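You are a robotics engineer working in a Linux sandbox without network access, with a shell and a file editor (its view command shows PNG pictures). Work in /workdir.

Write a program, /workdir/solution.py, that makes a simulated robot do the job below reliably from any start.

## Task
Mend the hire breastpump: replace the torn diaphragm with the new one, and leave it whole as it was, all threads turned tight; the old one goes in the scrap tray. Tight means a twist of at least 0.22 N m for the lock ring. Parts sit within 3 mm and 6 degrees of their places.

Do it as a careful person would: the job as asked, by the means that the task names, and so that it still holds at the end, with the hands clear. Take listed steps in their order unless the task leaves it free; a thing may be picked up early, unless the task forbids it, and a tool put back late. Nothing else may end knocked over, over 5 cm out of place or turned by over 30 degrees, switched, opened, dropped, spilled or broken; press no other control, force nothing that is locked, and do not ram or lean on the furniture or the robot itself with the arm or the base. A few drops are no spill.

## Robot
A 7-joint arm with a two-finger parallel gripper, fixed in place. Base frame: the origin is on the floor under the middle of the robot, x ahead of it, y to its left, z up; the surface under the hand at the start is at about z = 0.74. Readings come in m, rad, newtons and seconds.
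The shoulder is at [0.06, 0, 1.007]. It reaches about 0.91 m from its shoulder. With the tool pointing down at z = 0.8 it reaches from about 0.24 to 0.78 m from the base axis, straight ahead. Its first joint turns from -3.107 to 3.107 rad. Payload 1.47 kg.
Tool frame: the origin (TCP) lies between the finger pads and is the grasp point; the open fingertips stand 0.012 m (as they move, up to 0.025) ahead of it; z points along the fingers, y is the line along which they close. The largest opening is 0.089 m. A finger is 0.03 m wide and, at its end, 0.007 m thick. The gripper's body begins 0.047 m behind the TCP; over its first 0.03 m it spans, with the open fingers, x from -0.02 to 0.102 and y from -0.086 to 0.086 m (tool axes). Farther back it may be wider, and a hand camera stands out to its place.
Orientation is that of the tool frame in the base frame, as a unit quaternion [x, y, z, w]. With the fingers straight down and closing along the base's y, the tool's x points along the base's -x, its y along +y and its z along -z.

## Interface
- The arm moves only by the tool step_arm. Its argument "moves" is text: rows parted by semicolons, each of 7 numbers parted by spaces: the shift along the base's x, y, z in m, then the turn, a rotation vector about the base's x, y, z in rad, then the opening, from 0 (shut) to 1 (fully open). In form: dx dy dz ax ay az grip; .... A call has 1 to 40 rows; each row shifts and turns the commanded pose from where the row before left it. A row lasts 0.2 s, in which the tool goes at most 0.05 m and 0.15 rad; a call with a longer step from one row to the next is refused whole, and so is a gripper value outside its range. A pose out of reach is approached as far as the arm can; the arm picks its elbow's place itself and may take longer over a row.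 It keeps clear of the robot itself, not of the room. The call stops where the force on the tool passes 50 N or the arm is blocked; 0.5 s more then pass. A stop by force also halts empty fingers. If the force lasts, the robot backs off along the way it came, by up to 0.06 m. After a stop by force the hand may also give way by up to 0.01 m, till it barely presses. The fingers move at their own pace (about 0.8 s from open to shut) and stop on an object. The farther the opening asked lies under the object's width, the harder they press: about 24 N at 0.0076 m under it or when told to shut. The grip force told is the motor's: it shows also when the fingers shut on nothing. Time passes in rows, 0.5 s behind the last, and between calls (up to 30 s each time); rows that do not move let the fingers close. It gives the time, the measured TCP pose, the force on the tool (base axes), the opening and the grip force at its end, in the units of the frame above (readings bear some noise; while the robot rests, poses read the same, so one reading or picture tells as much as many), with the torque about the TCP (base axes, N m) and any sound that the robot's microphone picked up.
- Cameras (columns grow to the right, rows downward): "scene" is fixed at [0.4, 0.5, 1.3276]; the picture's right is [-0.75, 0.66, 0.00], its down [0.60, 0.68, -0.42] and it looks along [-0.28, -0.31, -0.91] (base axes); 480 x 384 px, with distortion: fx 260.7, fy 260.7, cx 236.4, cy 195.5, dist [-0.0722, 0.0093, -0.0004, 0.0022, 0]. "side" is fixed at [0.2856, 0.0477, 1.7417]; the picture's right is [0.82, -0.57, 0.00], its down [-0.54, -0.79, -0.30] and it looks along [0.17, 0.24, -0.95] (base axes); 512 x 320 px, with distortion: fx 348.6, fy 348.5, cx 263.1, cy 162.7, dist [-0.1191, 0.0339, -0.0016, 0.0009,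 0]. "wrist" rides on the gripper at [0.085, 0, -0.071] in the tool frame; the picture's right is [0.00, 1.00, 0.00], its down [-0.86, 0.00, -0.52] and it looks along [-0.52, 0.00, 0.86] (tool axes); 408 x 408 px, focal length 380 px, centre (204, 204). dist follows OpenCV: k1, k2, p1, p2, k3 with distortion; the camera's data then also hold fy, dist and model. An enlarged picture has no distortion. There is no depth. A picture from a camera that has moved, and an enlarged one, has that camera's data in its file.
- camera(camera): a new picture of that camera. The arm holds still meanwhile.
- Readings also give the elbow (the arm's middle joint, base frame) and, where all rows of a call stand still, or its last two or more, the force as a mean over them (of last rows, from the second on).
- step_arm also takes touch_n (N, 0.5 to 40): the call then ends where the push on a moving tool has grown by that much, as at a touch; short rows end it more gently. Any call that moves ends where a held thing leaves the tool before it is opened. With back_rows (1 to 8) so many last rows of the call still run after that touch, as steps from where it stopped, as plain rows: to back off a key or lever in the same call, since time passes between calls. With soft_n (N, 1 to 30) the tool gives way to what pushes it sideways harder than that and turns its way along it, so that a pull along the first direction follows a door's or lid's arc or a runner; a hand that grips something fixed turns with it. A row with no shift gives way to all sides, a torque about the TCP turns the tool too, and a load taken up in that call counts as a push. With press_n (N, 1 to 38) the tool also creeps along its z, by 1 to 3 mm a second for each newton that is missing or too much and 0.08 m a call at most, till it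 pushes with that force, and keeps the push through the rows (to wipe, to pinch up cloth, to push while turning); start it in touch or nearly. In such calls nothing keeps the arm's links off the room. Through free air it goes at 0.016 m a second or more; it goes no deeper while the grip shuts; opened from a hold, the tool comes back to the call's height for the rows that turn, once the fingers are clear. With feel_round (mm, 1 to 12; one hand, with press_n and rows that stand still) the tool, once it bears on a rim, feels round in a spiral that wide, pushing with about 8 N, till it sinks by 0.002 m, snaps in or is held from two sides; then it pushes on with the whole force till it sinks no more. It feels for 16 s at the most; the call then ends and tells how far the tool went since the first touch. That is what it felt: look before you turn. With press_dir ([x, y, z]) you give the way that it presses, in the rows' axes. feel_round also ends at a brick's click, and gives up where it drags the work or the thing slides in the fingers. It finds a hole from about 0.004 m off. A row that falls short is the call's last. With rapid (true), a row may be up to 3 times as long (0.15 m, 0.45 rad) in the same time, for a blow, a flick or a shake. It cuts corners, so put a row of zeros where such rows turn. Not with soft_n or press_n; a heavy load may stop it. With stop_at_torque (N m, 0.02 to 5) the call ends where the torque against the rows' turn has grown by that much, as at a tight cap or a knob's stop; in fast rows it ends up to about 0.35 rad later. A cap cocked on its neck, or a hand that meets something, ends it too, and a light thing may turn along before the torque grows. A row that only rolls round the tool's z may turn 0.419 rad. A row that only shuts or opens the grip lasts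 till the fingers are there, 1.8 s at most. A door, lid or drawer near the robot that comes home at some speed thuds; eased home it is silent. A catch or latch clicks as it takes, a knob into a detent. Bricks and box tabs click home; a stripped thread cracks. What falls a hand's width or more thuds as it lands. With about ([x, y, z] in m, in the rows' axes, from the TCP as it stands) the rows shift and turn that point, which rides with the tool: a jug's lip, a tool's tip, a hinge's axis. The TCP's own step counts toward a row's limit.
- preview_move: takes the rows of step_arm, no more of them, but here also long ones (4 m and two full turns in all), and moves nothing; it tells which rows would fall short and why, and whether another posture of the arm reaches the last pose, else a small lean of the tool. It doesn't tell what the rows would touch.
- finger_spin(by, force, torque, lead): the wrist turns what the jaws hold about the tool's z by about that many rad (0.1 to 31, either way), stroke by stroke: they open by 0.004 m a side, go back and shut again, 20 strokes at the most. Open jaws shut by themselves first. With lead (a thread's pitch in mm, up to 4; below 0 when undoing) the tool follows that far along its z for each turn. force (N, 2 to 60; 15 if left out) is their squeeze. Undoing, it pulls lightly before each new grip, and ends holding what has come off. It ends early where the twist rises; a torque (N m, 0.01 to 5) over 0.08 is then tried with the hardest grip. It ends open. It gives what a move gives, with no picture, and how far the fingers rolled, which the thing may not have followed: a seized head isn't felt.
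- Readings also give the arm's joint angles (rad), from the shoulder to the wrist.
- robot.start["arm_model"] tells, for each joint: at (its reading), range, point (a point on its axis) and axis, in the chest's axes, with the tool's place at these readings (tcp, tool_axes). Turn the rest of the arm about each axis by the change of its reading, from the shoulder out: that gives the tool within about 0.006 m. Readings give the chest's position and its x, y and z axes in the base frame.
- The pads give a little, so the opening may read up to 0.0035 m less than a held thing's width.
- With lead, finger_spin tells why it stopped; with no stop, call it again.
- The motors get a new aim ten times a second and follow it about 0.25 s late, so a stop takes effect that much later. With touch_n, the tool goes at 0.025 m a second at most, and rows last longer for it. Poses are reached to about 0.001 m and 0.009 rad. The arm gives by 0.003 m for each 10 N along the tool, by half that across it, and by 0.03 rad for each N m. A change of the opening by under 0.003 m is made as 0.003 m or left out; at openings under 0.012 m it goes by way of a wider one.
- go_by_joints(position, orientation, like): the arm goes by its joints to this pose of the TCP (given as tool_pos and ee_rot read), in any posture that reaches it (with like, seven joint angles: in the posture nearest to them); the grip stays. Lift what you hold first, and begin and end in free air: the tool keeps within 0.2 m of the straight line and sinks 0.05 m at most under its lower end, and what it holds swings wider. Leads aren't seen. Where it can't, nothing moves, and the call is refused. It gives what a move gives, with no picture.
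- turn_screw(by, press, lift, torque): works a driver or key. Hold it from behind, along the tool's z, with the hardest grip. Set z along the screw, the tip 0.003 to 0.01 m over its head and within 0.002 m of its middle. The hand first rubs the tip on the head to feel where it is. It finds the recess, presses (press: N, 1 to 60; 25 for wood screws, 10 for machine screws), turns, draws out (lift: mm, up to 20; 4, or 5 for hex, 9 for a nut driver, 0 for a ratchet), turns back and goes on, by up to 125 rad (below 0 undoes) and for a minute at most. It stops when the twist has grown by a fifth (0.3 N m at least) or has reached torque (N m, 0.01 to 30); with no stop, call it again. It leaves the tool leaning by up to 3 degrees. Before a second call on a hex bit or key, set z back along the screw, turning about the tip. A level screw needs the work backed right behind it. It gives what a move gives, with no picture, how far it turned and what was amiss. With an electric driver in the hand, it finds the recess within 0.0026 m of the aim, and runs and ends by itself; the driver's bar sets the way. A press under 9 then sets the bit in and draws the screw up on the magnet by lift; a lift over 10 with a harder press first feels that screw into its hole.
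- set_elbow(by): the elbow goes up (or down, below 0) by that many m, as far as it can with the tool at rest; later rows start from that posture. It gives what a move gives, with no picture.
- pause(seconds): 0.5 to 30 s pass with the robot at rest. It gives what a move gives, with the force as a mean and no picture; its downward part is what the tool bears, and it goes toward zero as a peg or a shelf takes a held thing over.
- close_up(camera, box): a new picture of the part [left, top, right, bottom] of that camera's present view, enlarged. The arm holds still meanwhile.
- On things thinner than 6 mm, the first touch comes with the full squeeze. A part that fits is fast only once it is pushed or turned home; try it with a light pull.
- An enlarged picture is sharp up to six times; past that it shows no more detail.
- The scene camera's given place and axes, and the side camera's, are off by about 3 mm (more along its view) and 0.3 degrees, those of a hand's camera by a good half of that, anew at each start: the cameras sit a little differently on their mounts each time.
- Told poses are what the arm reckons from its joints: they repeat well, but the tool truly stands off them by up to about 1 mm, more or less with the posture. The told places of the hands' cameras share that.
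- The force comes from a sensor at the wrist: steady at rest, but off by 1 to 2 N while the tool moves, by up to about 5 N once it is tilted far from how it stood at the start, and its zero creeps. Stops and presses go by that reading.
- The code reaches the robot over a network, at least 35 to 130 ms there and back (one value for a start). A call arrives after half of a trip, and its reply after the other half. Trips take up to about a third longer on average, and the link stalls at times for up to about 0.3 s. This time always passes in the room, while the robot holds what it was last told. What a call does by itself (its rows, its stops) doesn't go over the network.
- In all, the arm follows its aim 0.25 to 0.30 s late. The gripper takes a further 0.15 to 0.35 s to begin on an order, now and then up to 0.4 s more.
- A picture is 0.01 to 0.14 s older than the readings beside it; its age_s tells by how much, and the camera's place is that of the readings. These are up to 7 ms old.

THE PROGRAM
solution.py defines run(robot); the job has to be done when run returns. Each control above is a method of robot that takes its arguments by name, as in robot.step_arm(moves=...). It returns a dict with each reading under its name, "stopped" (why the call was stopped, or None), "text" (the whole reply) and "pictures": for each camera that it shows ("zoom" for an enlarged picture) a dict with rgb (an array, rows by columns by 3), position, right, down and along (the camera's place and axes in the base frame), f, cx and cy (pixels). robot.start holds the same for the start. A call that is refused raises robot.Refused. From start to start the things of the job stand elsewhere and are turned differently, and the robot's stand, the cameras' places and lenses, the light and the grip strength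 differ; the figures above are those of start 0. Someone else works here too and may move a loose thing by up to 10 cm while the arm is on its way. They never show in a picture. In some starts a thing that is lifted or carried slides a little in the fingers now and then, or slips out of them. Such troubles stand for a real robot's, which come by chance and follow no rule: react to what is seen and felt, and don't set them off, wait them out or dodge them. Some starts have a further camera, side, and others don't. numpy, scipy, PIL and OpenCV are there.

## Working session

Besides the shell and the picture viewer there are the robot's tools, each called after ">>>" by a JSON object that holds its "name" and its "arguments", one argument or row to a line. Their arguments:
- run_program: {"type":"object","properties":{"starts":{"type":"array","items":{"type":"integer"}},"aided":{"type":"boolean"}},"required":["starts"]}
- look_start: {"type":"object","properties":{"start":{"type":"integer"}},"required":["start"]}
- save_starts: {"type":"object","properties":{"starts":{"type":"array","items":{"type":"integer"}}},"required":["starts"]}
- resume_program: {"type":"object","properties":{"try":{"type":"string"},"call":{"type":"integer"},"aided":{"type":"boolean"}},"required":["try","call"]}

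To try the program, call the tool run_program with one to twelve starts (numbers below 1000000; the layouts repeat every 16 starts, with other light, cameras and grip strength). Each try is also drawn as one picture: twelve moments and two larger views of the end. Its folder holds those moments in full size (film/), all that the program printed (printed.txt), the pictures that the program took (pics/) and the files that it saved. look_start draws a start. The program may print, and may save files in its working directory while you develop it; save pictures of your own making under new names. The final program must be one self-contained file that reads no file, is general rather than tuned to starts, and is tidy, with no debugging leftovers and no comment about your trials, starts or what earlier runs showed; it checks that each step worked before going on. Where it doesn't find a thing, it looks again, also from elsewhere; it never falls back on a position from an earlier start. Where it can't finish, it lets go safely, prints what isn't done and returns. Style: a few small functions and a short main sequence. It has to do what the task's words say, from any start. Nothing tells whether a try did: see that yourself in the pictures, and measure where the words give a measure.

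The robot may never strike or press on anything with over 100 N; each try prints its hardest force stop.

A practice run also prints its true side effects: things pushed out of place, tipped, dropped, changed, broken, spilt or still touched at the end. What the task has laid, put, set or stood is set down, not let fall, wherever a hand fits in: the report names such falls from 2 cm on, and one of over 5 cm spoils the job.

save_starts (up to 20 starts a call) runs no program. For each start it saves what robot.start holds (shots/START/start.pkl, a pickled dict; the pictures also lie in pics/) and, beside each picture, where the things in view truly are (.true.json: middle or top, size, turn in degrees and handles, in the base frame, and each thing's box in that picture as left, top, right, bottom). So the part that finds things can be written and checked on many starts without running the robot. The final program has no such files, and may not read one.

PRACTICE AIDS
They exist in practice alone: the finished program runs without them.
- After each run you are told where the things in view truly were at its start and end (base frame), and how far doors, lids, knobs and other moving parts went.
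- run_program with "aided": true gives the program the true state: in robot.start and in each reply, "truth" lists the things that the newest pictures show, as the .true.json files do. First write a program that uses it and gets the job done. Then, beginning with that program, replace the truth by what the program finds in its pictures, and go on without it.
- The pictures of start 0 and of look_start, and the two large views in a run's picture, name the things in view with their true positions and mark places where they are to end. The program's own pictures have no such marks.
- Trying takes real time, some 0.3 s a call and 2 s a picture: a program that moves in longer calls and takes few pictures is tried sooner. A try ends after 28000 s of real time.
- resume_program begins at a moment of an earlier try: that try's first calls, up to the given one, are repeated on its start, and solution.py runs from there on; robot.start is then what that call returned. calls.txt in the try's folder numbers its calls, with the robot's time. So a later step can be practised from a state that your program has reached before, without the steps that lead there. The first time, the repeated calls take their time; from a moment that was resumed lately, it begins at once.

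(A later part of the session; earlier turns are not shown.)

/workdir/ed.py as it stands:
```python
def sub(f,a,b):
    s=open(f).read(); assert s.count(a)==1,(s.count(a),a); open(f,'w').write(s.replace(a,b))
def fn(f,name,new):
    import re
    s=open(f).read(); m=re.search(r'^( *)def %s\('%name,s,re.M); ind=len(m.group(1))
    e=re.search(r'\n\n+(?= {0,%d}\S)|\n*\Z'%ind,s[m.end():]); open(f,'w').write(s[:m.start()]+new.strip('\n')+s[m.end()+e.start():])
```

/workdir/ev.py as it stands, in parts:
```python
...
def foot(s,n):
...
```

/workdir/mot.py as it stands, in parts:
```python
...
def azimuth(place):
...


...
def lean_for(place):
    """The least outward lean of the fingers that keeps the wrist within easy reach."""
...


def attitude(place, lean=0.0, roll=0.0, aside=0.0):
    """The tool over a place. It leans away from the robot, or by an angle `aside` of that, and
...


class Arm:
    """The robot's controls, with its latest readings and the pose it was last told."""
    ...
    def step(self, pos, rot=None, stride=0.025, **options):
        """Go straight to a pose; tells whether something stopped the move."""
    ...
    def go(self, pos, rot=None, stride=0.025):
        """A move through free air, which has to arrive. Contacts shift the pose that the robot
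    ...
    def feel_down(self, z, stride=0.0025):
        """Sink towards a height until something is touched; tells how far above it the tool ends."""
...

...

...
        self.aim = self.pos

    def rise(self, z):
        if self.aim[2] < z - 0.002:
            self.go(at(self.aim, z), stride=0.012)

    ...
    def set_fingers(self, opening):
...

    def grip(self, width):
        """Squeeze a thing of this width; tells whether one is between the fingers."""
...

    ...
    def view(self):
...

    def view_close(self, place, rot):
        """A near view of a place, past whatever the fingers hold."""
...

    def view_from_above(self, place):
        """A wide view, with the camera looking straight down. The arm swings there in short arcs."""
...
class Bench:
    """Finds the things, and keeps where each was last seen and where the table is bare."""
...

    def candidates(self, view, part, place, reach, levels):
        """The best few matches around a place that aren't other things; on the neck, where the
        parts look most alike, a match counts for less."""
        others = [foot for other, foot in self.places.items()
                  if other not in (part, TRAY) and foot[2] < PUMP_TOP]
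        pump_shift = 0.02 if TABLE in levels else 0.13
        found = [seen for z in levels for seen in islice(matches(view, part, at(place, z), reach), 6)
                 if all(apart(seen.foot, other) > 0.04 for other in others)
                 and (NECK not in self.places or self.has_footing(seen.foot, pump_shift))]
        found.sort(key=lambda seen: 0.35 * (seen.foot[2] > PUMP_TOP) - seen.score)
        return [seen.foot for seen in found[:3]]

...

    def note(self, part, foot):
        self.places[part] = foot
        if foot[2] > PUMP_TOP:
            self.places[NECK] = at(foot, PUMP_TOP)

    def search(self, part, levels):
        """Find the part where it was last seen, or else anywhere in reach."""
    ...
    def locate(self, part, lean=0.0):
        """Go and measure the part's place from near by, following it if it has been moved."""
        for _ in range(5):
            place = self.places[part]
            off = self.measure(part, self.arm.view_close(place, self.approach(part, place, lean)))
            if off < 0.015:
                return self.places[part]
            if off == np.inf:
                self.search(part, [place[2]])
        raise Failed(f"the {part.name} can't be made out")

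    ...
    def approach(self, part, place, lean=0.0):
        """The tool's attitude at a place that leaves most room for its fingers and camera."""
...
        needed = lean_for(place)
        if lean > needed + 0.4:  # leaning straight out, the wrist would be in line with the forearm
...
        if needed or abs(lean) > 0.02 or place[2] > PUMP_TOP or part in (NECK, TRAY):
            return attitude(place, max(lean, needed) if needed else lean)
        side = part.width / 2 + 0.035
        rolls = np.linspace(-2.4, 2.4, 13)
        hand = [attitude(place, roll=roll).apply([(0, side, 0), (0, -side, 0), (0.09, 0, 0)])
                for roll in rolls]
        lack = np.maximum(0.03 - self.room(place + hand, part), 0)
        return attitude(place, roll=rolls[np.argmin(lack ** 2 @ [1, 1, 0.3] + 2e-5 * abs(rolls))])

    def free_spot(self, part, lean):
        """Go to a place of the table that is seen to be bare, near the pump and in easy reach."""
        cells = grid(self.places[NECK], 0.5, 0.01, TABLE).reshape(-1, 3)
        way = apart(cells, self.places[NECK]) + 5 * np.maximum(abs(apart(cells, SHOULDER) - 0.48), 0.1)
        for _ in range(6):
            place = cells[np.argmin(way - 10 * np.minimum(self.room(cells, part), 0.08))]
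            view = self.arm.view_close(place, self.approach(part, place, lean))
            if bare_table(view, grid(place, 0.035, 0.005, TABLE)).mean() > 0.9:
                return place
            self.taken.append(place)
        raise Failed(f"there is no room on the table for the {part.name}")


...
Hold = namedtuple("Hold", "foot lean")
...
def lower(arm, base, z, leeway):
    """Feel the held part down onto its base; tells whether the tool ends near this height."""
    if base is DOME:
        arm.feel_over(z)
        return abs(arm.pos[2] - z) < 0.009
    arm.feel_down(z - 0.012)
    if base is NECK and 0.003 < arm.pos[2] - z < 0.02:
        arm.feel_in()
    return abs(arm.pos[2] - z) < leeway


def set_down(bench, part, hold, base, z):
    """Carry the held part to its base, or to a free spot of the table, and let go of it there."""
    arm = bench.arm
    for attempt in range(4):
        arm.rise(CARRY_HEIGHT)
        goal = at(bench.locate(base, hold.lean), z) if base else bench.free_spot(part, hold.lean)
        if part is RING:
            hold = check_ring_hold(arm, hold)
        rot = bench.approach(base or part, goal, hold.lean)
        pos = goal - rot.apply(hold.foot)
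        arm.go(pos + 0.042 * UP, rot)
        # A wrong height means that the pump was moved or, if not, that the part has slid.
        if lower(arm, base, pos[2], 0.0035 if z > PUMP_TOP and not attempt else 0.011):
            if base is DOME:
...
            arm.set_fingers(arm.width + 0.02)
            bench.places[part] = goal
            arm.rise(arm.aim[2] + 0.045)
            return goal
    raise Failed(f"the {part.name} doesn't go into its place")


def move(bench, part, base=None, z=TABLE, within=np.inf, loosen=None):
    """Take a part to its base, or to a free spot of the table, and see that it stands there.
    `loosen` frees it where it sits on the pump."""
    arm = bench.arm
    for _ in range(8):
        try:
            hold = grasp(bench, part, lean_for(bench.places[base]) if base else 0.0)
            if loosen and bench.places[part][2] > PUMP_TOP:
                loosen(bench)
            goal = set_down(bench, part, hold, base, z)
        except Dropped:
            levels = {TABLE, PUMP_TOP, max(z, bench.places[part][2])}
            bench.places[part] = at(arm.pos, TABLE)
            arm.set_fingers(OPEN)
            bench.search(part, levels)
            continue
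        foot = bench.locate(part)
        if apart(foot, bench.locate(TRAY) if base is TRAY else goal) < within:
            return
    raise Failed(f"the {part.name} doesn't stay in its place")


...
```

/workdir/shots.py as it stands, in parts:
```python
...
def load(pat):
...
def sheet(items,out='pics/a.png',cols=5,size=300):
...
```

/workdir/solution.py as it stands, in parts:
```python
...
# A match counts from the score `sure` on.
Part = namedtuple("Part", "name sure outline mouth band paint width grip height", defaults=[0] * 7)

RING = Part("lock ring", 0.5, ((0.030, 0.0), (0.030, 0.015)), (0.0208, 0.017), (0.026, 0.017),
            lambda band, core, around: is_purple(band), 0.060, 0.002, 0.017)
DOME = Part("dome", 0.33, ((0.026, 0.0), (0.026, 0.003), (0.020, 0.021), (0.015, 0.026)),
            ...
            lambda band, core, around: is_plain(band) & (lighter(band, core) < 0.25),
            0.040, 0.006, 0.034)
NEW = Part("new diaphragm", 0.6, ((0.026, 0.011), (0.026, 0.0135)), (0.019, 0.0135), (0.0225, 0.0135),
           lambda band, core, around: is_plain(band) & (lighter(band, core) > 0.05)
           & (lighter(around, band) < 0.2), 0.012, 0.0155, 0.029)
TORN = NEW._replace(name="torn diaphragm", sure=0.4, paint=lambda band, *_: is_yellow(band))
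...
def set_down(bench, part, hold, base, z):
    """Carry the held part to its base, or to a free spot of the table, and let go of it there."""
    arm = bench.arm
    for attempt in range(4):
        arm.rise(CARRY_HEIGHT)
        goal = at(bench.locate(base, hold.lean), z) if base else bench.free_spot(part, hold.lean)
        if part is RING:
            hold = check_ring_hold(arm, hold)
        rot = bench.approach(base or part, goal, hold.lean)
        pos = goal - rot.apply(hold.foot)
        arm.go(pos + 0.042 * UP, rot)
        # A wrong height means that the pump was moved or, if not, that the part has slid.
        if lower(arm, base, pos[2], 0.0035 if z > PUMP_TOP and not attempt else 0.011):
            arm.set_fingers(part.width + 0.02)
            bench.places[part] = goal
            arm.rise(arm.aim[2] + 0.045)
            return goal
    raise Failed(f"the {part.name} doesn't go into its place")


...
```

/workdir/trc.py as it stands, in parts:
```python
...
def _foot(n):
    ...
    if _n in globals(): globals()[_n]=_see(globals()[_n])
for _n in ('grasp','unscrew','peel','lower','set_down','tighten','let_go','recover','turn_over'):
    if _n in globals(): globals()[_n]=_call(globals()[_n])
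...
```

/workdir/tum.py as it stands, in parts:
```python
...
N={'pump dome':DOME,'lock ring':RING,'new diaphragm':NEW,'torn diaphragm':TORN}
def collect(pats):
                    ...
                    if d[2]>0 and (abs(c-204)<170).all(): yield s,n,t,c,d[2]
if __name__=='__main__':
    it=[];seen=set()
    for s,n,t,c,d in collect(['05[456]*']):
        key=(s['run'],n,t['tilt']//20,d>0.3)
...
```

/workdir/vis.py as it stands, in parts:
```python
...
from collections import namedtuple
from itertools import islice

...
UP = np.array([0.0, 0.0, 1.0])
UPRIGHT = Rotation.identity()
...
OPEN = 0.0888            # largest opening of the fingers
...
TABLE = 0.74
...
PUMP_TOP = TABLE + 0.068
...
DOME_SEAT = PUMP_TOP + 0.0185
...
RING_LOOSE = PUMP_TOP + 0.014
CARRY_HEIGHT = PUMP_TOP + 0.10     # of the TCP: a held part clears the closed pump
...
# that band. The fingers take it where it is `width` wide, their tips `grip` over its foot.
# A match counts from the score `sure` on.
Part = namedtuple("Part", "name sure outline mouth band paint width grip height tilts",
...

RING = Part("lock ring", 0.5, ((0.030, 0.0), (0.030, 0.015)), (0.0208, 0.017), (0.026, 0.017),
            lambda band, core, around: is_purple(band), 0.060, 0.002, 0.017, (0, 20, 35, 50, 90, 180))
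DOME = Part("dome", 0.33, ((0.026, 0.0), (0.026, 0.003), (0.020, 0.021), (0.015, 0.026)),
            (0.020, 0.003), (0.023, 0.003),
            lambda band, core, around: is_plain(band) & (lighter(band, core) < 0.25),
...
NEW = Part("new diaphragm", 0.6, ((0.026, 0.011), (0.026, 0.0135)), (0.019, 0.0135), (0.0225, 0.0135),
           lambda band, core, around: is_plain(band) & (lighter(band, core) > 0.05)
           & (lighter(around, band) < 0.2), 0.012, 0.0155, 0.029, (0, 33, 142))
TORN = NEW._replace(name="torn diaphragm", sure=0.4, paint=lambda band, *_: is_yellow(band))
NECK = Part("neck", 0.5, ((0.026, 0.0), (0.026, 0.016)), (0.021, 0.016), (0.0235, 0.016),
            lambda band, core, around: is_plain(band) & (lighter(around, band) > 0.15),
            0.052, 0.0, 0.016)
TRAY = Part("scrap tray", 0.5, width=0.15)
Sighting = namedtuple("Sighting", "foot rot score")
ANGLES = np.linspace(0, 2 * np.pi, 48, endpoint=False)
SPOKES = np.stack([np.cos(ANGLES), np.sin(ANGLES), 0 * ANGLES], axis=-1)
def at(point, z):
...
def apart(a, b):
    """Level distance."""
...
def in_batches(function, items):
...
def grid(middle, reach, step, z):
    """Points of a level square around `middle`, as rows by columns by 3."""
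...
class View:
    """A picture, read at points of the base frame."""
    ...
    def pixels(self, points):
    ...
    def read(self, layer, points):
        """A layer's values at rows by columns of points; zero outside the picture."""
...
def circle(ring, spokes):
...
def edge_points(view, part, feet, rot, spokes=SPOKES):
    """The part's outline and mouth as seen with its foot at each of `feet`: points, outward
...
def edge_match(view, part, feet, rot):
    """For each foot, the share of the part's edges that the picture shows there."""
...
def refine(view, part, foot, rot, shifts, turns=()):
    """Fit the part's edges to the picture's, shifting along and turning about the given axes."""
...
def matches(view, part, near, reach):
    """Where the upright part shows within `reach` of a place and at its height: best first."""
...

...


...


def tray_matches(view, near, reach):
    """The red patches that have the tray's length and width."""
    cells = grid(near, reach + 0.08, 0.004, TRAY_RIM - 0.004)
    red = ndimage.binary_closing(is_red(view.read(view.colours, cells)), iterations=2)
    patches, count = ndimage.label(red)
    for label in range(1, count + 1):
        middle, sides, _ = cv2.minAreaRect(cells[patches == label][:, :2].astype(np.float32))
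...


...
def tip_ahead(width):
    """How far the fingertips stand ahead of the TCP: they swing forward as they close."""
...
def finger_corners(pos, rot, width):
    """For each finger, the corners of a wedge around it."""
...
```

View /workdir/pics/a.png

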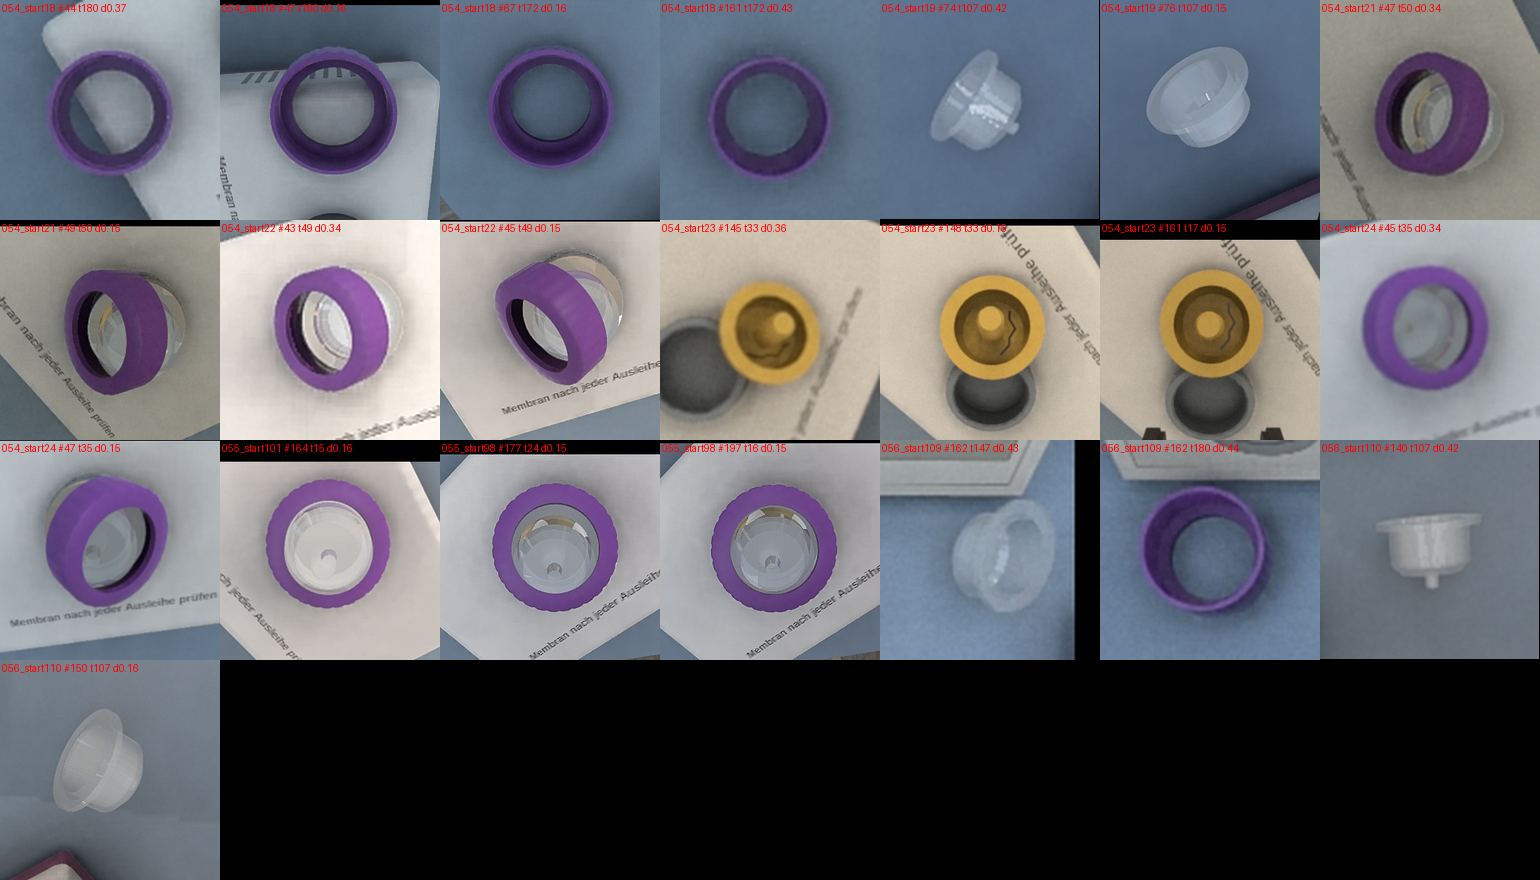

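```bash
cd /workdir && cat > e2.py <<'EOF'
from ed import *
sub('mot.py','''    def rise(self, z):''','''    def start_thread(self, foot):
        """Press the held ring down and turn it a little, so that it stays when it is let go."""
        self.step(self.aim - 0.0025 * UP)
        self.step(self.aim, Rotation.from_rotvec(-UP) * self.aim_rot,
                  about=self.aim_rot.apply(foot).tolist(), stop_at_torque=0.25)
        self.aim = self.pos

    def rise(self, z):''')
sub('mot.py','''            arm.set_fingers(part.width + 0.02)
            bench.places[part] = goal
''','''            if base is DOME:
                arm.start_thread(hold.foot)
            arm.set_fingers(arm.width + 0.02)
            bench.places[part] = goal
''')
sub('mot.py','''        needed = lean_for(place)
        if lean > needed + 0.4:  # leaning straight out, the wrist would be in line with the forearm
            return attitude(place, lean, aside=1.2)
''','''        if part is RING and place[2] > PUMP_TOP:
            return attitude(place)
        needed = lean_for(place)
        if lean > needed + 0.4:  # leaning straight out, the wrist would be in line with the forearm
            left_of_pump = azimuth(place) > azimuth(self.places[NECK]) + 0.1
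            return attitude(place, lean, aside=-1.2 if left_of_pump else 1.2)
''')
sub('vis.py','''def tray_matches(''','''def foot_height(part, tilt):
    """How high the foot of a tilted part is over its lowest point."""
    return max(r * np.sin(tilt) - h * np.cos(tilt) for r, h in part.outline + ((0.005, part.height),))


def fallen_matches(view, part, near, reach):
    """Where the part may have come to rest on a surface at this height, in any of its poses."""
    cells = grid(near, reach, max(reach / 50, 0.0012), near[2]).reshape(-1, 3)
    cells = cells[in_batches(lambda some: view.read(view.clear, some[None])[0], cells) > 0]
    poses = [(Rotation.from_euler("ZY", [heading, tilt]), foot_height(part, tilt))
             for tilt in np.radians(part.tilts) for heading in ANGLES[::2 if tilt % np.pi else 48]]
    offsets = [at(-rot.apply(UP) * part.height / 2, z) for rot, z in poses]
    scores = np.array([in_batches(lambda some: edge_match(view, part, some + offset, rot), cells)
                       for (rot, _), offset in zip(poses, offsets)])
    while scores.max(initial=0) > 0.25:
        pose, cell = np.unravel_index(scores.argmax(), scores.shape)
        yield Sighting(cells[cell] + offsets[pose], poses[pose][0], scores.max())
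        scores[:, apart(cells, cells[cell]) < 0.04] = 0


def tray_matches(''')
sub('vis.py','''paint width grip height", defaults=[0] * 7)''','''paint width grip height tilts",
                  defaults=[0] * 8)''')
sub('vis.py','0.060, 0.002, 0.017)','0.060, 0.002, 0.017, (0, 20, 35, 50, 90, 180))')
sub('vis.py','0.040, 0.006, 0.034)','0.040, 0.006, 0.034, (0, 107, 147))')
sub('vis.py','0.012, 0.0155, 0.029)','0.012, 0.0155, 0.029, (0, 33, 142))')
EOF
python3 e2.py
cat > evf.py <<'EOF'
from vis import *
import tum,shots,time,sys
from multiprocessing import Pool
def one(a):
    s,n,t,c,d=a; P=tum.N[n]; C=np.array(t['centre'])
    v=View(s['pic'],s.get('shift',0),finger_corners(np.array(s['pos']),Rotation.from_quat(s['rot']),s['w']))
    tl=np.radians(t['tilt']); low=C[2]-P.height/2*np.cos(tl)-foot_height(P,tl)
    z=min([TABLE,PUMP_TOP,RING_LOOSE],key=lambda z:abs(z-low)); t0=time.time()
    m=list(islice(fallen_matches(v,P,at(C+.003,z),.2 if d>.3 else .018),6))
    k=[i for i,x in enumerate(m) if apart(x.foot,C)<.035]
    r=int(380*0.055/d); im=cv2.resize(np.pad(s['pic']['rgb'],((r,r),(r,r),(0,0)))[int(c[1]):int(c[1])+2*r,int(c[0]):int(c[0])+2*r],(220,220))
    lab='%s#%d t%d low%.0f '%(s['run'][9:],s['n'],t['tilt'],(low-z)*1000)
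    if k:
        x=m[k[0]]; s0=x.score
        if d<.3: x=refine(v,P,x.foot,x.rot,np.eye(3),np.eye(3)[:2])
        for p in (v.pixels(edge_points(v,P,x.foot[None],x.rot)[0][0])-c.astype(int)+r)*110/r: cv2.circle(im,tuple(p.round().astype(int)),1,(0,255,0),-1)
        lab+='\nk%d t%.0f %.2f>%.2f e%.0f %.0fs'%(k[0],np.degrees(np.arccos(np.clip(x.rot.apply(UP)[2],-1,1))),s0,x.score,1000*np.linalg.norm(x.foot+x.rot.apply(UP)*P.height/2-C),time.time()-t0)
    return im,lab
if __name__=='__main__':
    A={}
    for a in tum.collect(sys.argv[1:] or ['05[456]*']): A.setdefault((a[0]['run'],a[1],a[2]['tilt']//20,a[4]>0.3),a)
    shots.sheet(Pool(4).map(one,list(A.values())[:28]),cols=8,size=190)
EOF
python3 evf.py
```

```text
(no output)
```

View /workdir/pics/a.png

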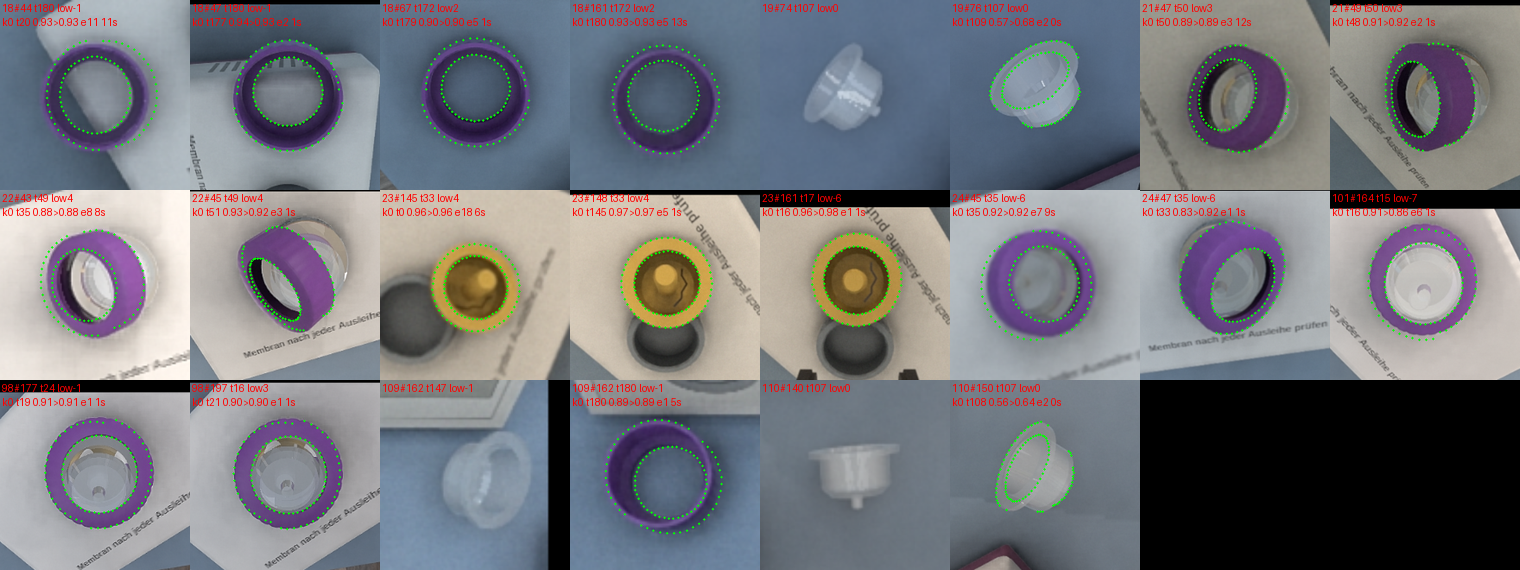

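```bash
cd /workdir && cat > e3.py <<'EOF'
from ed import *
fn('vis.py','fallen_matches','''def lumps(view, part, near, reach):
    """Where anything of the part's size stands out from a surface at this height: best first."""
    cells = grid(near, reach, 0.005, near[2] + part.height / 2).reshape(-1, 3)
    core, rim, around = (view.read(view.colours, cells[:, None] + radius * SPOKES[::2])
                         for radius in (0.01, 0.023, 0.042))
    inside = (core + rim).mean(axis=1, keepdims=True) / 2
    scores = np.percentile(np.linalg.norm(around - inside, axis=-1), 15, axis=1)
    scores[around.min(axis=(1, 2)) == 0] = 0
    while scores.max() > 0.04:
        best = cells[scores.argmax()]
        yield Sighting(at(best, near[2]), UPRIGHT, scores.max())
        scores[apart(cells, best) < 0.05] = 0


def spot_fallen(view, part, near):
    """The part at rest on a surface near this place, in whichever of its tilts fits best."""
    cells = grid(near, 0.024, 0.0012, near[2]).reshape(-1, 3)
    fits = []
    for tilt, heading in product(np.radians(part.tilts), ANGLES[::2]):
        rot = Rotation.from_euler("ZY", [heading, tilt])
        feet = cells + at(-rot.apply(UP) * part.height / 2, foot_height(part, tilt))
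        scores = edge_match(view, part, feet, rot)
        fits.append(Sighting(feet[scores.argmax()], rot, scores.max()))
    best = max(fits, key=lambda fit: fit.score)
    seen = refine(view, part, best.foot, best.rot, np.eye(3), np.eye(3)[:2])
    points, outward, _ = edge_points(view, part, seen.foot[None], seen.rot)
    rim = view.read(view.colours, points - 0.002 * outward)[:, :len(SPOKES)]
    return seen if seen.score > part.sure + 0.18 and part.paint(rim, rim, rim).mean() > 0.6 else None
''')
sub('vis.py','import islice','import islice, product')
sub('vis.py','0.029, (0, 33, 142))','0.029)')
sub('vis.py','''# A match counts from the score `sure` on.''','''# A match counts from the score `sure` on. One that can topple comes to rest in `tilts` (degrees).''')
sub('mot.py','def candidates(self, view, part, place, reach, levels):','def candidates(self, view, part, place, reach, levels, find=matches):')
sub('mot.py','islice(matches(view, part, at(place, z), reach), 6)','islice(find(view, part, at(place, z), reach), 6 if find is matches else 30)')
sub('mot.py','''    def note(self, part, foot):''','''    def find_fallen(self, part, levels):
        """How the part lies that fell near its last place, if it is seen there."""
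        place = self.places[part]
        self.wide_views.append(self.arm.view_from_above(place))
        for foot in self.candidates(self.wide_views[-1], part, place, 0.2, levels, lumps):
            seen = spot_fallen(self.arm.view_close(foot, self.approach(part, foot)), part, foot)
            if seen:
                self.places[part] = foot
                return seen
        return None

    def note(self, part, foot):''')
sub('mot.py','def free_spot(self, part, lean):','def free_spot(self, part):')
sub('mot.py','''self.approach(part, place, lean))
            if bare_table''','''self.approach(part, place))
            if bare_table''')
sub('mot.py','bench.free_spot(part, hold.lean)','bench.free_spot(part)')
sub('mot.py','''def move(bench''','''def stand_up(bench, part, seen):
    """Take a toppled part across its rim, and set it on the table turned towards upright."""
    arm, axis = bench.arm, seen.rot.apply(UP)
    radius, height = np.mean(part.outline[:2], axis=0)
    rim, tilt = seen.foot + height * axis, np.arccos(axis[2])
    lean = -0.45 if tilt > 2.1 else 0.0
    turn = min(tilt, 1.05 - lean)
    rot = attitude(rim, lean, aside=np.arctan2(axis[1], axis[0]) - azimuth(rim))
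    pos = rim - rot.apply([0, 0, tip_ahead(2 * radius) - 0.008 * np.sin(tilt)])
    arm.set_fingers(2 * radius + 0.024)
    arm.rise(CARRY_HEIGHT + 0.02)
    arm.go(at(pos, arm.aim[2]), rot)
    if arm.feel_down(pos[2]) < 0.007 and arm.grip(2 * radius):
        hold = Hold(arm.rot.inv().apply(seen.foot - arm.pos) * [1, 0, 1], lean + turn)
        set_down(bench, part, hold, None, TABLE + foot_height(part, tilt - turn))


def recover(bench, part, levels):
    """Find a part that has slipped from the fingers, and stand it up if it has toppled."""
    arm = bench.arm
    for _ in range(6):
        bench.places[part] = at(arm.pos, TABLE)
        arm.set_fingers(OPEN)
        seen = part.tilts and bench.find_fallen(part, levels)
        if not seen or seen.rot.apply(UP)[2] > 0.96:
            break
        with suppress(Dropped):
            stand_up(bench, part, seen)
    bench.search(part, levels)


def move(bench''')
sub('vis.py','from itertools','from contextlib import suppress\nfrom itertools')
sub('mot.py','''            levels = {TABLE, PUMP_TOP, max(z, bench.places[part][2])}
            bench.places[part] = at(arm.pos, TABLE)
            arm.set_fingers(OPEN)
            bench.search(part, levels)
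''','''            recover(bench, part, {TABLE, PUMP_TOP, max(z, bench.places[part][2])})
''')
sub('trc.py',"'turn_over'","'stand_up'")
EOF
python3 e3.py
cat > rec.py <<'EOF'

# development: resume after a drop, recover the part that lies tilted, then move it once
def run(robot):
    bench=Bench(Arm(robot)); arm=bench.arm; robot.camera(camera='scene'); T=robot.T
    bench.places[NECK]=_foot('neck')
    if 'scrap' in T or 'scrap tray' in T: bench.places[TRAY]=at((T.get('scrap tray') or T['scrap'])['centre'],TABLE)
    N={'pump dome':DOME,'lock ring':RING,'new diaphragm':NEW,'torn diaphragm':TORN}
    for n,p in N.items():
        if n in T: bench.places[p]=_foot(n)
    for n in ('pump dome','lock ring'):
        if T[n]['tilt']>12:
            print(n,T[n]['tilt'],end=' -> ')
            if apart(arm.pos,_foot(n))>.12: arm.view_from_above(_foot(n))
            try: recover(bench,N[n],{TABLE,PUMP_TOP,DOME_SEAT if n=='pump dome' else RING_LOOSE})
            except Failed as e: print(e)
            print(T[n]['tilt'],(bench.places[N[n]]-_foot(n)).round(3))
EOF
./mk rec.py
```

```text
(no output)
```

>>> {"name": "resume_program", "arguments": {
  "try": "056_start110",
  "call": 136,
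  "aided": true
}}

```text
start 110: the program ran to its end; ended at 530 s after 143 calls; force stops 0; side effects: none; picture: runs/069_start110/film.png
truly, at the start (base frame, m): hire breastpump middle [0.543, 0.245, 0.782], turned -2.0 degrees; new diaphragm middle [0.414, 0.471, 0.754], turned 132.0 degrees; pump dome middle [0.543, 0.257, 0.843], turned -2.0 degrees; lock ring middle [0.543, 0.257, 0.824], turned -2.0 degrees; torn diaphragm middle [0.543, 0.257, 0.827], turned -2.0 degrees; scrap top [0.82, 0.17, 0.744], turned -45.0 degrees
truly, at the end (base frame, m): hire breastpump middle [0.543, 0.245, 0.782], turned -2.0 degrees; new diaphragm middle [0.543, 0.256, 0.828], turned 104.0 degrees; pump dome middle [0.675, 0.112, 0.761], turned -93.0 degrees; lock ring middle [0.357, 0.346, 0.748], turned 175.0 degrees; torn diaphragm middle [0.822, 0.169, 0.758], turned -18.0 degrees; scrap top [0.82, 0.17, 0.744], turned -45.0 degrees; scrap tray middle [0.82, 0.17, 0.754], turned -45.0 degrees; leaflet middle [0.774, 0.511, 0.873], turned -44.0 degrees
pump dome 107 -> 107 [-0.001  0.003 -0.004]
```

>>> {"name": "resume_program", "arguments": {
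  "try": "054_start21",
  "call": 43,
  "aided": true
}}

```text
start 21: the program ran to its end; ended at 163 s after 22 calls; force stops 0; side effects: none; picture: runs/070_start21/film.png
truly, at the start (base frame, m): hire breastpump middle [0.505, 0.099, 0.782], turned -134.0 degrees; new diaphragm middle [0.819, 0.355, 0.754], turned 142.0 degrees; pump dome middle [0.514, 0.09, 0.843], turned -134.0 degrees; lock ring middle [0.514, 0.09, 0.824], turned -134.0 degrees; torn diaphragm middle [0.514, 0.09, 0.827], turned -134.0 degrees; scrap top [0.65, -0.26, 0.744], turned -90.0 degrees; scrap tray middle [0.65, -0.26, 0.754], turned -90.0 degrees
truly, at the end (base frame, m): hire breastpump middle [0.505, 0.099, 0.782], turned -134.0 degrees; new diaphragm middle [0.819, 0.355, 0.754], turned 142.0 degrees; pump dome middle [0.514, 0.091, 0.844], turned -135.0 degrees; lock ring middle [0.513, 0.105, 0.839], turned 18.0 degrees; torn diaphragm middle [0.514, 0.09, 0.828], turned -134.0 degrees; scrap top [0.65, -0.26, 0.744], turned -90.0 degrees; leaflet middle [0.874, -0.033, 0.873], turned -80.0 degrees; scrap tray middle [0.65, -0.26, 0.754], turned -90.0 degrees
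lock ring 50 -> 50 [ 0.001 -0.007 -0.008]
```

>>> {"name": "resume_program", "arguments": {
  "try": "054_start18",
  "call": 40,
  "aided": true
}}

```text
start 18: the program ran to its end; ended at 222 s after 46 calls; force stops 0; side effects: hp ring is still touched; picture: runs/071_start18/film.png
truly, at the start (base frame, m): hire breastpump middle [0.438, 0.241, 0.782], turned -17.0 degrees; new diaphragm middle [0.186, 0.479, 0.754], turned -67.0 degrees; pump dome middle [0.442, 0.252, 0.843], turned -17.0 degrees; lock ring middle [0.442, 0.253, 0.824], turned -17.0 degrees; torn diaphragm middle [0.442, 0.252, 0.827], turned -17.0 degrees; scrap top [0.714, 0.205, 0.744], turned -45.0 degrees; scrap tray middle [0.714, 0.205, 0.754], turned -45.0 degrees
truly, at the end (base frame, m): hire breastpump middle [0.438, 0.241, 0.782], turned -17.0 degrees; new diaphragm middle [0.186, 0.479, 0.754], turned -67.0 degrees; pump dome middle [0.442, 0.253, 0.844], turned -17.0 degrees; lock ring middle [0.361, 0.44, 0.77], turned -85.0 degrees; torn diaphragm middle [0.442, 0.253, 0.828], turned -17.0 degrees; scrap top [0.714, 0.205, 0.744], turned -45.0 degrees; leaflet middle [0.677, 0.529, 0.873], turned -47.0 degrees; scrap tray middle [0.714, 0.205, 0.754], turned -45.0 degrees
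lock ring 180 -> the lock ring doesn't go into its place
93 [ 0.007 -0.164  0.046]
```

```bash
cd /workdir && for r in 069_start110 070_start21 071_start18; do echo "== $r"; ./lf $r | sed -n '/## recover/,$p' | grep -v '^[0-9]*  t.*/0$' | grep -v go_by | cut -c1-125 | head -$([ $r = 071_start18 ] && echo 42 || echo 12); done; python3 shots.py '0[67][90]_start*' 'wrist #([0-9]|1[0-4]);' 7 200
```

```text
== 069_start110
## recover dome
    > spot_fallen dome NONE
    > spot_fallen dome NONE
    > spot_fallen dome .60 err[-243.7  124.2   88.4] tilt107
## stand_up dome
21 {'touch_n': 4} t306 [.4301,.2368,.8456] F[-.3,-.1,-.1] w.0755/0
    > spot_fallen dome NONE
    > spot_fallen dome NONE
    > spot_fallen dome .54 err[-440.8  197.6   21.7] tilt107
## stand_up dome
42 {'touch_n': 4} t351 [.2355,.3105,.78] F[.0,-.4,.1] w.0760/0
    > spot_fallen dome .53 err[-325.8   27.7   24.9] tilt107
== 070_start21
## recover lock ring
  scrap tray [.65,-.26,.754] tilt0 yaw-90
    > spot_fallen lock ring NONE
    > spot_fallen lock ring NONE
    > spot_fallen lock ring NONE
    > spot lock ring .57 err[ 1.5 -7.2 -8.5] tilt0
== 071_start18
## recover lock ring
    > spot_fallen lock ring NONE
    > spot_fallen lock ring NONE
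    > spot_fallen lock ring .94 err[ .6  1.  17.9] tilt177
## stand_up lock ring
20 {'touch_n': 4} t172 [.3645,.287,.8356] F[.0,-.1,.4] w.0842/0
21  t174 [.3644,.2869,.8356] F[.2,.2,.3] w.0593/27
## set_down lock ring
22  t175 [.3645,.2871,.9078] F[.1,-.1,.2] w.0593/27
  lock ring [.355,.286,.889] tilt180 yaw-4 rel[-.3  .3 21.1]
23  t178 [.3352,.4177,.9077] F[.1,.0,-.2] w.0593/27
  lock ring [.335,.417,.886] tilt154 yaw48 rel[-.8  .2 21.7]
24  t179 [.335,.4174,.8351] F[.0,-.1,-.1] w.0593/27
  lock ring [.335,.417,.813] tilt154 yaw48 rel[-.3  .2 22.1]
    > spot_held lock ring .25 err[-5.5 -6.7  7.1] tilt92
27  t183 [.3415,.4445,.7919] F[-.2,-.1,-.4] w.0593/28
  lock ring [.36,.44,.781] tilt93 yaw-79 rel[-.1  .6 21.9]
## lower 
28 {'touch_n': 4} t185 [.3419,.4448,.7808] F[-.3,-.1,.1] w.0593/28 STOP:stopped in row 7: touch
  lock ring [.361,.441,.77] tilt94 yaw-78 rel[ .3 -.2 22.3]
29  t188 [.3415,.4448,.9083] F[.0,.0,-.6] w.0593/28
  lock ring [.36,.44,.898] tilt94 yaw-78 rel[ .5  .9 21.7]
30  t191 [.3356,.4172,.8355] F[.3,-.1,.1] w.0593/28
  lock ring [.335,.417,.814] tilt154 yaw48 rel[-.4 -.3 21.5]
    > spot_held lock ring .27 err[-1.9 -2.5 16.2] tilt91
33  t195 [.3413,.4454,.793] F[-.3,.2,-.7] w.0593/28
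  lock ring [.36,.441,.782] tilt94 yaw-76 rel[ .1  .3 22.1]
## lower 
34 {'touch_n': 4} t197 [.3421,.4453,.7807] F[-.2,.3,.0] w.0593/27 STOP:stopped in row 7: touch
  lock ring [.361,.441,.77] tilt94 yaw-77 rel[ .5  .2 22.1]
35  t200 [.3423,.4444,.9081] F[-.1,.0,-.8] w.0593/27
  lock ring [.361,.44,.897] tilt94 yaw-77 rel[ .1  .4 22.2]
36  t203 [.3339,.4178,.8352] F[.2,.0,.1] w.0593/27
  lock ring [.334,.417,.814] tilt154 yaw48 rel[-.6  .4 21.2]
    > spot_held lock ring .26 err[-1.4 -1.4 15.2] tilt94
39  t207 [.3418,.4445,.7929] F[.2,.0,-.6] w.0593/27
  lock ring [.36,.44,.782] tilt93 yaw-79 rel[-.2  .5 21.7]
## lower 
40 {'touch_n': 4} t209 [.3427,.4449,.7807] F[-.2,.1,.2] w.0593/28 STOP:stopped in row 7: touch
  lock ring [.361,.44,.77] tilt93 yaw-83 rel[ .1  .9 21.7]
41  t212 [.342,.4446,.908] F[-.2,.2,-.7] w.0593/28
  lock ring [.361,.44,.897] tilt93 yaw-83 rel[ .1  .5 22.4]
7
```

View /workdir/pics/a.png

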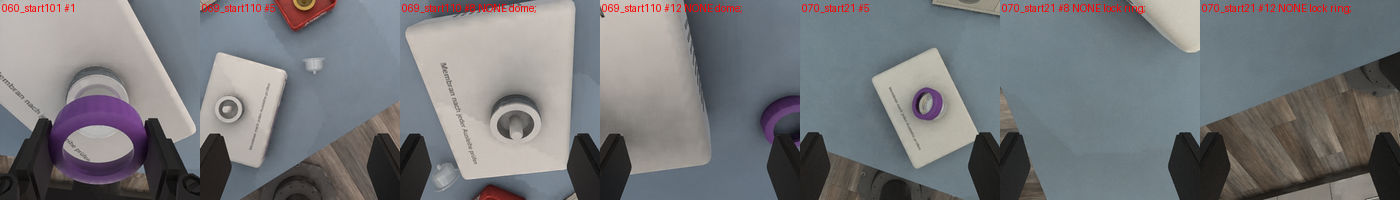

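```bash
cd /workdir && cat > e4.py <<'EOF'
from ed import *
fn('vis.py','lumps','''def stands_out(view, part, inside, around):
    """For rows of points: how much more of the inside than of the surface around looks like the part."""
    surface = np.median(view.read(view.colours, around), axis=1, keepdims=True)

    def share(points):
        seen = view.read(view.colours, points)
        return np.mean((np.linalg.norm(seen - surface, axis=-1) > 0.15) & part.paint(seen, seen, seen)
                       & (view.read(view.clear, points) > 0), axis=1)

    return share(inside) - share(around)


def lumps(view, part, near, reach):
    """Where something like the part, in any pose, lies on a surface at this height: best first."""
    cells = grid(near, reach, 0.005, near[2] + part.height / 2).reshape(-1, 1, 3)
    inside = np.vstack([0.012 * SPOKES[::6], 0.023 * SPOKES[::3]])
    scores = stands_out(view, part, cells + inside, cells + 0.042 * SPOKES[::2])
    while scores.max() > 0.4:
        best = cells[scores.argmax(), 0]
        yield Sighting(at(best, near[2]), UPRIGHT, scores.max())
        scores[apart(cells[:, 0], best) < 0.05] = 0
''')
sub('vis.py','''    points, outward, _ = edge_points(view, part, seen.foot[None], seen.rot)
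    rim = view.read(view.colours, points - 0.002 * outward)[:, :len(SPOKES)]
    return seen if seen.score > part.sure + 0.18 and part.paint(rim, rim, rim).mean() > 0.6 else None
''','''    outline = edge_points(view, part, seen.foot[None], seen.rot)[0][:, :len(SPOKES)]
    margin = 0.12 * (outline - outline.mean(axis=1))
    distinct = stands_out(view, part, outline - margin, outline + margin)[0] > 0.5
    return seen if distinct and seen.score > part.sure + 0.15 else None
''')
sub('mot.py','6 if find is matches else 30','6')
sub('mot.py','goal = at(bench.locate(base, hold.lean), z) if base else bench.free_spot(part)','goal = at(bench.locate(base, hold.lean) if base else bench.free_spot(part), z)')
EOF
python3 e4.py; cat > evf.py <<'EOF'
# tumbled parts: rank among lumps (wide views), near fits; and false fits in views without the part
from vis import *
import tum,shots,sys
from multiprocessing import Pool
def V(s): return View(s['pic'],s.get('shift',0),finger_corners(np.array(s['pos']),Rotation.from_quat(s['rot']),s['w']))
def one(a):
    s,n,t,c,d=a; P=tum.N[n]; C=np.array(t['centre']); v=V(s)
    tl=np.radians(t['tilt']); low=C[2]-P.height/2*np.cos(tl)-foot_height(P,tl)
    z=min([TABLE,PUMP_TOP,RING_LOOSE],key=lambda z:abs(z-low)); lab='%s#%d %s%d:'%(s['run'][9:],s['n'],n[5],t['tilt'])
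    if d>.3:
        m=list(islice(lumps(v,P,at(C+.003,z),.2),20)); k=[i for i,x in enumerate(m) if apart(x.foot,C)<.025]
        return lab+('k%d %.2f e%.0f'%(k[0],m[k[0]].score,1000*apart(m[k[0]].foot,C)) if k else 'MISS')
    x=spot_fallen(v,P,at(C+.006,z))
    return lab+('t%.0f %.2f e%.0f'%(np.degrees(np.arccos(x.rot.apply(UP)[2])),x.score,1000*np.linalg.norm(x.foot+x.rot.apply(UP)*P.height/2-C)) if x else 'NONE')
def neg(s):
    p=np.array(s['pos'])+Rotation.from_quat(s['rot']).apply([.03,0,.08])-.015*UP
    x=spot_fallen(V(s),DOME,p); return x and apart(x.foot,np.array(s['T']['pump dome']['centre']))>.03 and (s['n'],round(x.score,2),int(np.degrees(np.arccos(x.rot.apply(UP)[2]))),x.foot.round(2).tolist())
if __name__=='__main__':
    A={}
    for a in tum.collect(sys.argv[1:] or ['05[456]*','069*','07*']):
        if tum.N[a[1]].tilts: A.setdefault((a[0]['run'],a[1],a[2]['tilt']//20,a[4]>0.3),a)
    print(' | '.join(Pool(4).map(one,list(A.values()))))
    S=[s for s in shots.load('069*') if s['cam']=='wrist' and s['pos'][2]<.95]
    print(len(S),[x for x in Pool(4).map(neg,S) if x])
EOF
python3 evf.py; ./mk rec.py
```

```text
18#44 r180:k0 0.54 e3 | 18#47 r180:t177 0.93 e2 | 18#67 r172:t179 0.90 e5 | 18#161 r172:k0 0.67 e3 | 19#74 d107:k2 0.62 e7 | 19#76 d107:t108 0.65 e2 | 21#47 r50:k0 0.71 e10 | 21#49 r50:t48 0.92 e2 | 22#43 r49:k0 0.75 e4 | 22#45 r49:t49 0.92 e2 | 24#45 r35:k0 0.62 e4 | 24#47 r35:t33 0.92 e1 | 101#164 r15:t16 0.84 e6 | 98#177 r24:t19 0.91 e3 | 98#197 r16:t16 0.90 e2 | 109#162 d147:k1 0.67 e9 | 109#162 r180:k0 0.67 e3 | 110#140 d107:k2 0.67 e4 | 110#150 d107:t108 0.64 e2 | 110#5 d107:k2 0.71 e9 | 110#143 d107:t108 0.64 e4 | 21#5 r50:k0 0.75 e8 | 21#16 r50:t35 0.73 e22 | 18#5 r180:k0 0.54 e3 | 18#16 r180:t177 0.94 e2
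20 []
```

>>> {"name": "resume_program", "arguments": {
  "try": "056_start110",
  "call": 136,
  "aided": true
}}

```text
start 110: the program ran to its end; ended at 259 s after 1 calls; force stops 0; side effects: hp dome is still touched; picture: runs/072_start110/film.png
truly, at the start (base frame, m): hire breastpump middle [0.543, 0.245, 0.782], turned -2.0 degrees; new diaphragm middle [0.414, 0.471, 0.754], turned 132.0 degrees; pump dome middle [0.543, 0.257, 0.843], turned -2.0 degrees; lock ring middle [0.543, 0.257, 0.824], turned -2.0 degrees; torn diaphragm middle [0.543, 0.257, 0.827], turned -2.0 degrees; scrap top [0.82, 0.17, 0.744], turned -45.0 degrees
truly, at the end (base frame, m): hire breastpump middle [0.543, 0.245, 0.782], turned -2.0 degrees; new diaphragm middle [0.543, 0.256, 0.828], turned 104.0 degrees; pump dome middle [0.516, 0.242, 0.894], turned -3.0 degrees; lock ring middle [0.357, 0.346, 0.748], turned 175.0 degrees; torn diaphragm middle [0.822, 0.169, 0.758], turned -18.0 degrees; scrap top [0.82, 0.17, 0.744], turned -45.0 degrees; scrap tray middle [0.82, 0.17, 0.754], turned -45.0 degrees; leaflet middle [0.774, 0.511, 0.873], turned -44.0 degrees
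```

>>> {"name": "resume_program", "arguments": {
  "try": "054_start21",
  "call": 43,
  "aided": true
}}

```text
start 21: the program ran to its end; ended at 186 s after 34 calls; force stops 0; side effects: none; picture: runs/073_start21/film.png
truly, at the start (base frame, m): hire breastpump middle [0.505, 0.099, 0.782], turned -134.0 degrees; new diaphragm middle [0.819, 0.355, 0.754], turned 142.0 degrees; pump dome middle [0.514, 0.09, 0.843], turned -134.0 degrees; lock ring middle [0.514, 0.09, 0.824], turned -134.0 degrees; torn diaphragm middle [0.514, 0.09, 0.827], turned -134.0 degrees; scrap top [0.65, -0.26, 0.744], turned -90.0 degrees; scrap tray middle [0.65, -0.26, 0.754], turned -90.0 degrees
truly, at the end (base frame, m): hire breastpump middle [0.505, 0.099, 0.782], turned -134.0 degrees; new diaphragm middle [0.819, 0.355, 0.754], turned 142.0 degrees; pump dome middle [0.515, 0.091, 0.844], turned -134.0 degrees; lock ring middle [0.436, 0.291, 0.748], turned -106.0 degrees; torn diaphragm middle [0.514, 0.09, 0.828], turned -134.0 degrees; scrap top [0.65, -0.26, 0.744], turned -90.0 degrees
lock ring 50 -> 0 [-0.001  0.     0.   ]
```

>>> {"name": "resume_program", "arguments": {
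  "try": "054_start18",
  "call": 40,
  "aided": true
}}

```text
start 18: the program ran to its end; ended at 238 s after 62 calls; force stops 0; side effects: none; picture: runs/074_start18/film.png
truly, at the start (base frame, m): hire breastpump middle [0.438, 0.241, 0.782], turned -17.0 degrees; new diaphragm middle [0.186, 0.479, 0.754], turned -67.0 degrees; pump dome middle [0.442, 0.252, 0.843], turned -17.0 degrees; lock ring middle [0.442, 0.253, 0.824], turned -17.0 degrees; torn diaphragm middle [0.442, 0.252, 0.827], turned -17.0 degrees; scrap top [0.714, 0.205, 0.744], turned -45.0 degrees; scrap tray middle [0.714, 0.205, 0.754], turned -45.0 degrees
truly, at the end (base frame, m): hire breastpump middle [0.438, 0.241, 0.782], turned -17.0 degrees; new diaphragm middle [0.186, 0.479, 0.754], turned -67.0 degrees; pump dome middle [0.442, 0.253, 0.844], turned -17.0 degrees; lock ring middle [0.361, 0.445, 0.77], turned 78.0 degrees; torn diaphragm middle [0.442, 0.253, 0.828], turned -17.0 degrees; scrap top [0.714, 0.205, 0.744], turned -45.0 degrees
lock ring 180 -> the lock ring is nowhere to be seen
90 [-0.018 -0.001 -0.022]
```

```bash
cd /workdir && ./lf 074_start18 | grep '>\|##' | cut -c1-100 | head -12; python3 - <<'EOF'
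from ed import *
sub('vis.py','while scores.max() > 0.4:','while scores.max() > 0.25:')
EOF
python3 evf.py '074*' | head -1; ./mk rec.py
```

```text
## recover lock ring
    > spot_fallen lock ring .93 err[ .8  1.  17.8] tilt177
## stand_up lock ring
## set_down lock ring
    > spot_held lock ring .31 err[-2.7 -4.5 10.1] tilt94
## lower 
    > spot_fallen lock ring NONE
18#5 r180:k0 0.54 e4 | 18#7 r180:t177 0.93 e2 | 18#26 r90:k0 0.50 e12 | 18#28 r90:NONEException ignored on flushing sys.stdout:
BrokenPipeError: [Errno 32] Broken pipe
```

>>> {"name": "resume_program", "arguments": {
  "try": "054_start18",
  "call": 40,
  "aided": true
}}

```text
start 18: the program ran to its end; ended at 343 s after 104 calls; force stops 0; side effects: none; picture: runs/075_start18/film.png
truly, at the start (base frame, m): hire breastpump middle [0.438, 0.241, 0.782], turned -17.0 degrees; new diaphragm middle [0.186, 0.479, 0.754], turned -67.0 degrees; pump dome middle [0.442, 0.252, 0.843], turned -17.0 degrees; lock ring middle [0.442, 0.253, 0.824], turned -17.0 degrees; torn diaphragm middle [0.442, 0.252, 0.827], turned -17.0 degrees; scrap top [0.714, 0.205, 0.744], turned -45.0 degrees; scrap tray middle [0.714, 0.205, 0.754], turned -45.0 degrees
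truly, at the end (base frame, m): hire breastpump middle [0.438, 0.241, 0.782], turned -17.0 degrees; new diaphragm middle [0.186, 0.479, 0.754], turned -67.0 degrees; pump dome middle [0.442, 0.253, 0.844], turned -17.0 degrees; lock ring middle [0.262, 0.341, 0.77], turned -98.0 degrees; torn diaphragm middle [0.442, 0.253, 0.828], turned -17.0 degrees; scrap top [0.714, 0.205, 0.744], turned -45.0 degrees
lock ring 180 -> the lock ring is nowhere to be seen
90 [-0.02   0.004 -0.022]
```

>>> {"name": "resume_program", "arguments": {
  "try": "054_start19",
  "call": 70,
  "aided": true
}}

```text
start 19: the program ran to its end; ended at 242 s after 34 calls; force stops 0; side effects: none; picture: runs/076_start19/film.png
truly, at the start (base frame, m): hire breastpump middle [0.345, 0.097, 0.782], turned -80.0 degrees; new diaphragm middle [0.532, 0.05, 0.754], turned -98.0 degrees; pump dome middle [0.357, 0.099, 0.843], turned -80.0 degrees; lock ring middle [0.357, 0.099, 0.824], turned -80.0 degrees; torn diaphragm middle [0.357, 0.099, 0.827], turned -80.0 degrees; scrap top [0.55, -0.31, 0.744], turned -90.0 degrees; scrap tray middle [0.55, -0.31, 0.754], turned -90.0 degrees; leaflet middle [0.687, -0.005, 0.873], turned -89.0 degrees
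truly, at the end (base frame, m): hire breastpump middle [0.345, 0.096, 0.782], turned -80.0 degrees; new diaphragm middle [0.532, 0.05, 0.754], turned -98.0 degrees; pump dome middle [0.441, 0.294, 0.757], turned 14.0 degrees; lock ring middle [0.447, -0.091, 0.748], turned 68.0 degrees; torn diaphragm middle [0.358, 0.098, 0.828], turned -83.0 degrees; scrap top [0.55, -0.31, 0.744], turned -90.0 degrees; leaflet middle [0.687, -0.005, 0.873], turned -89.0 degrees
pump dome 107 -> 0 [-0.001  0.     0.   ]
```

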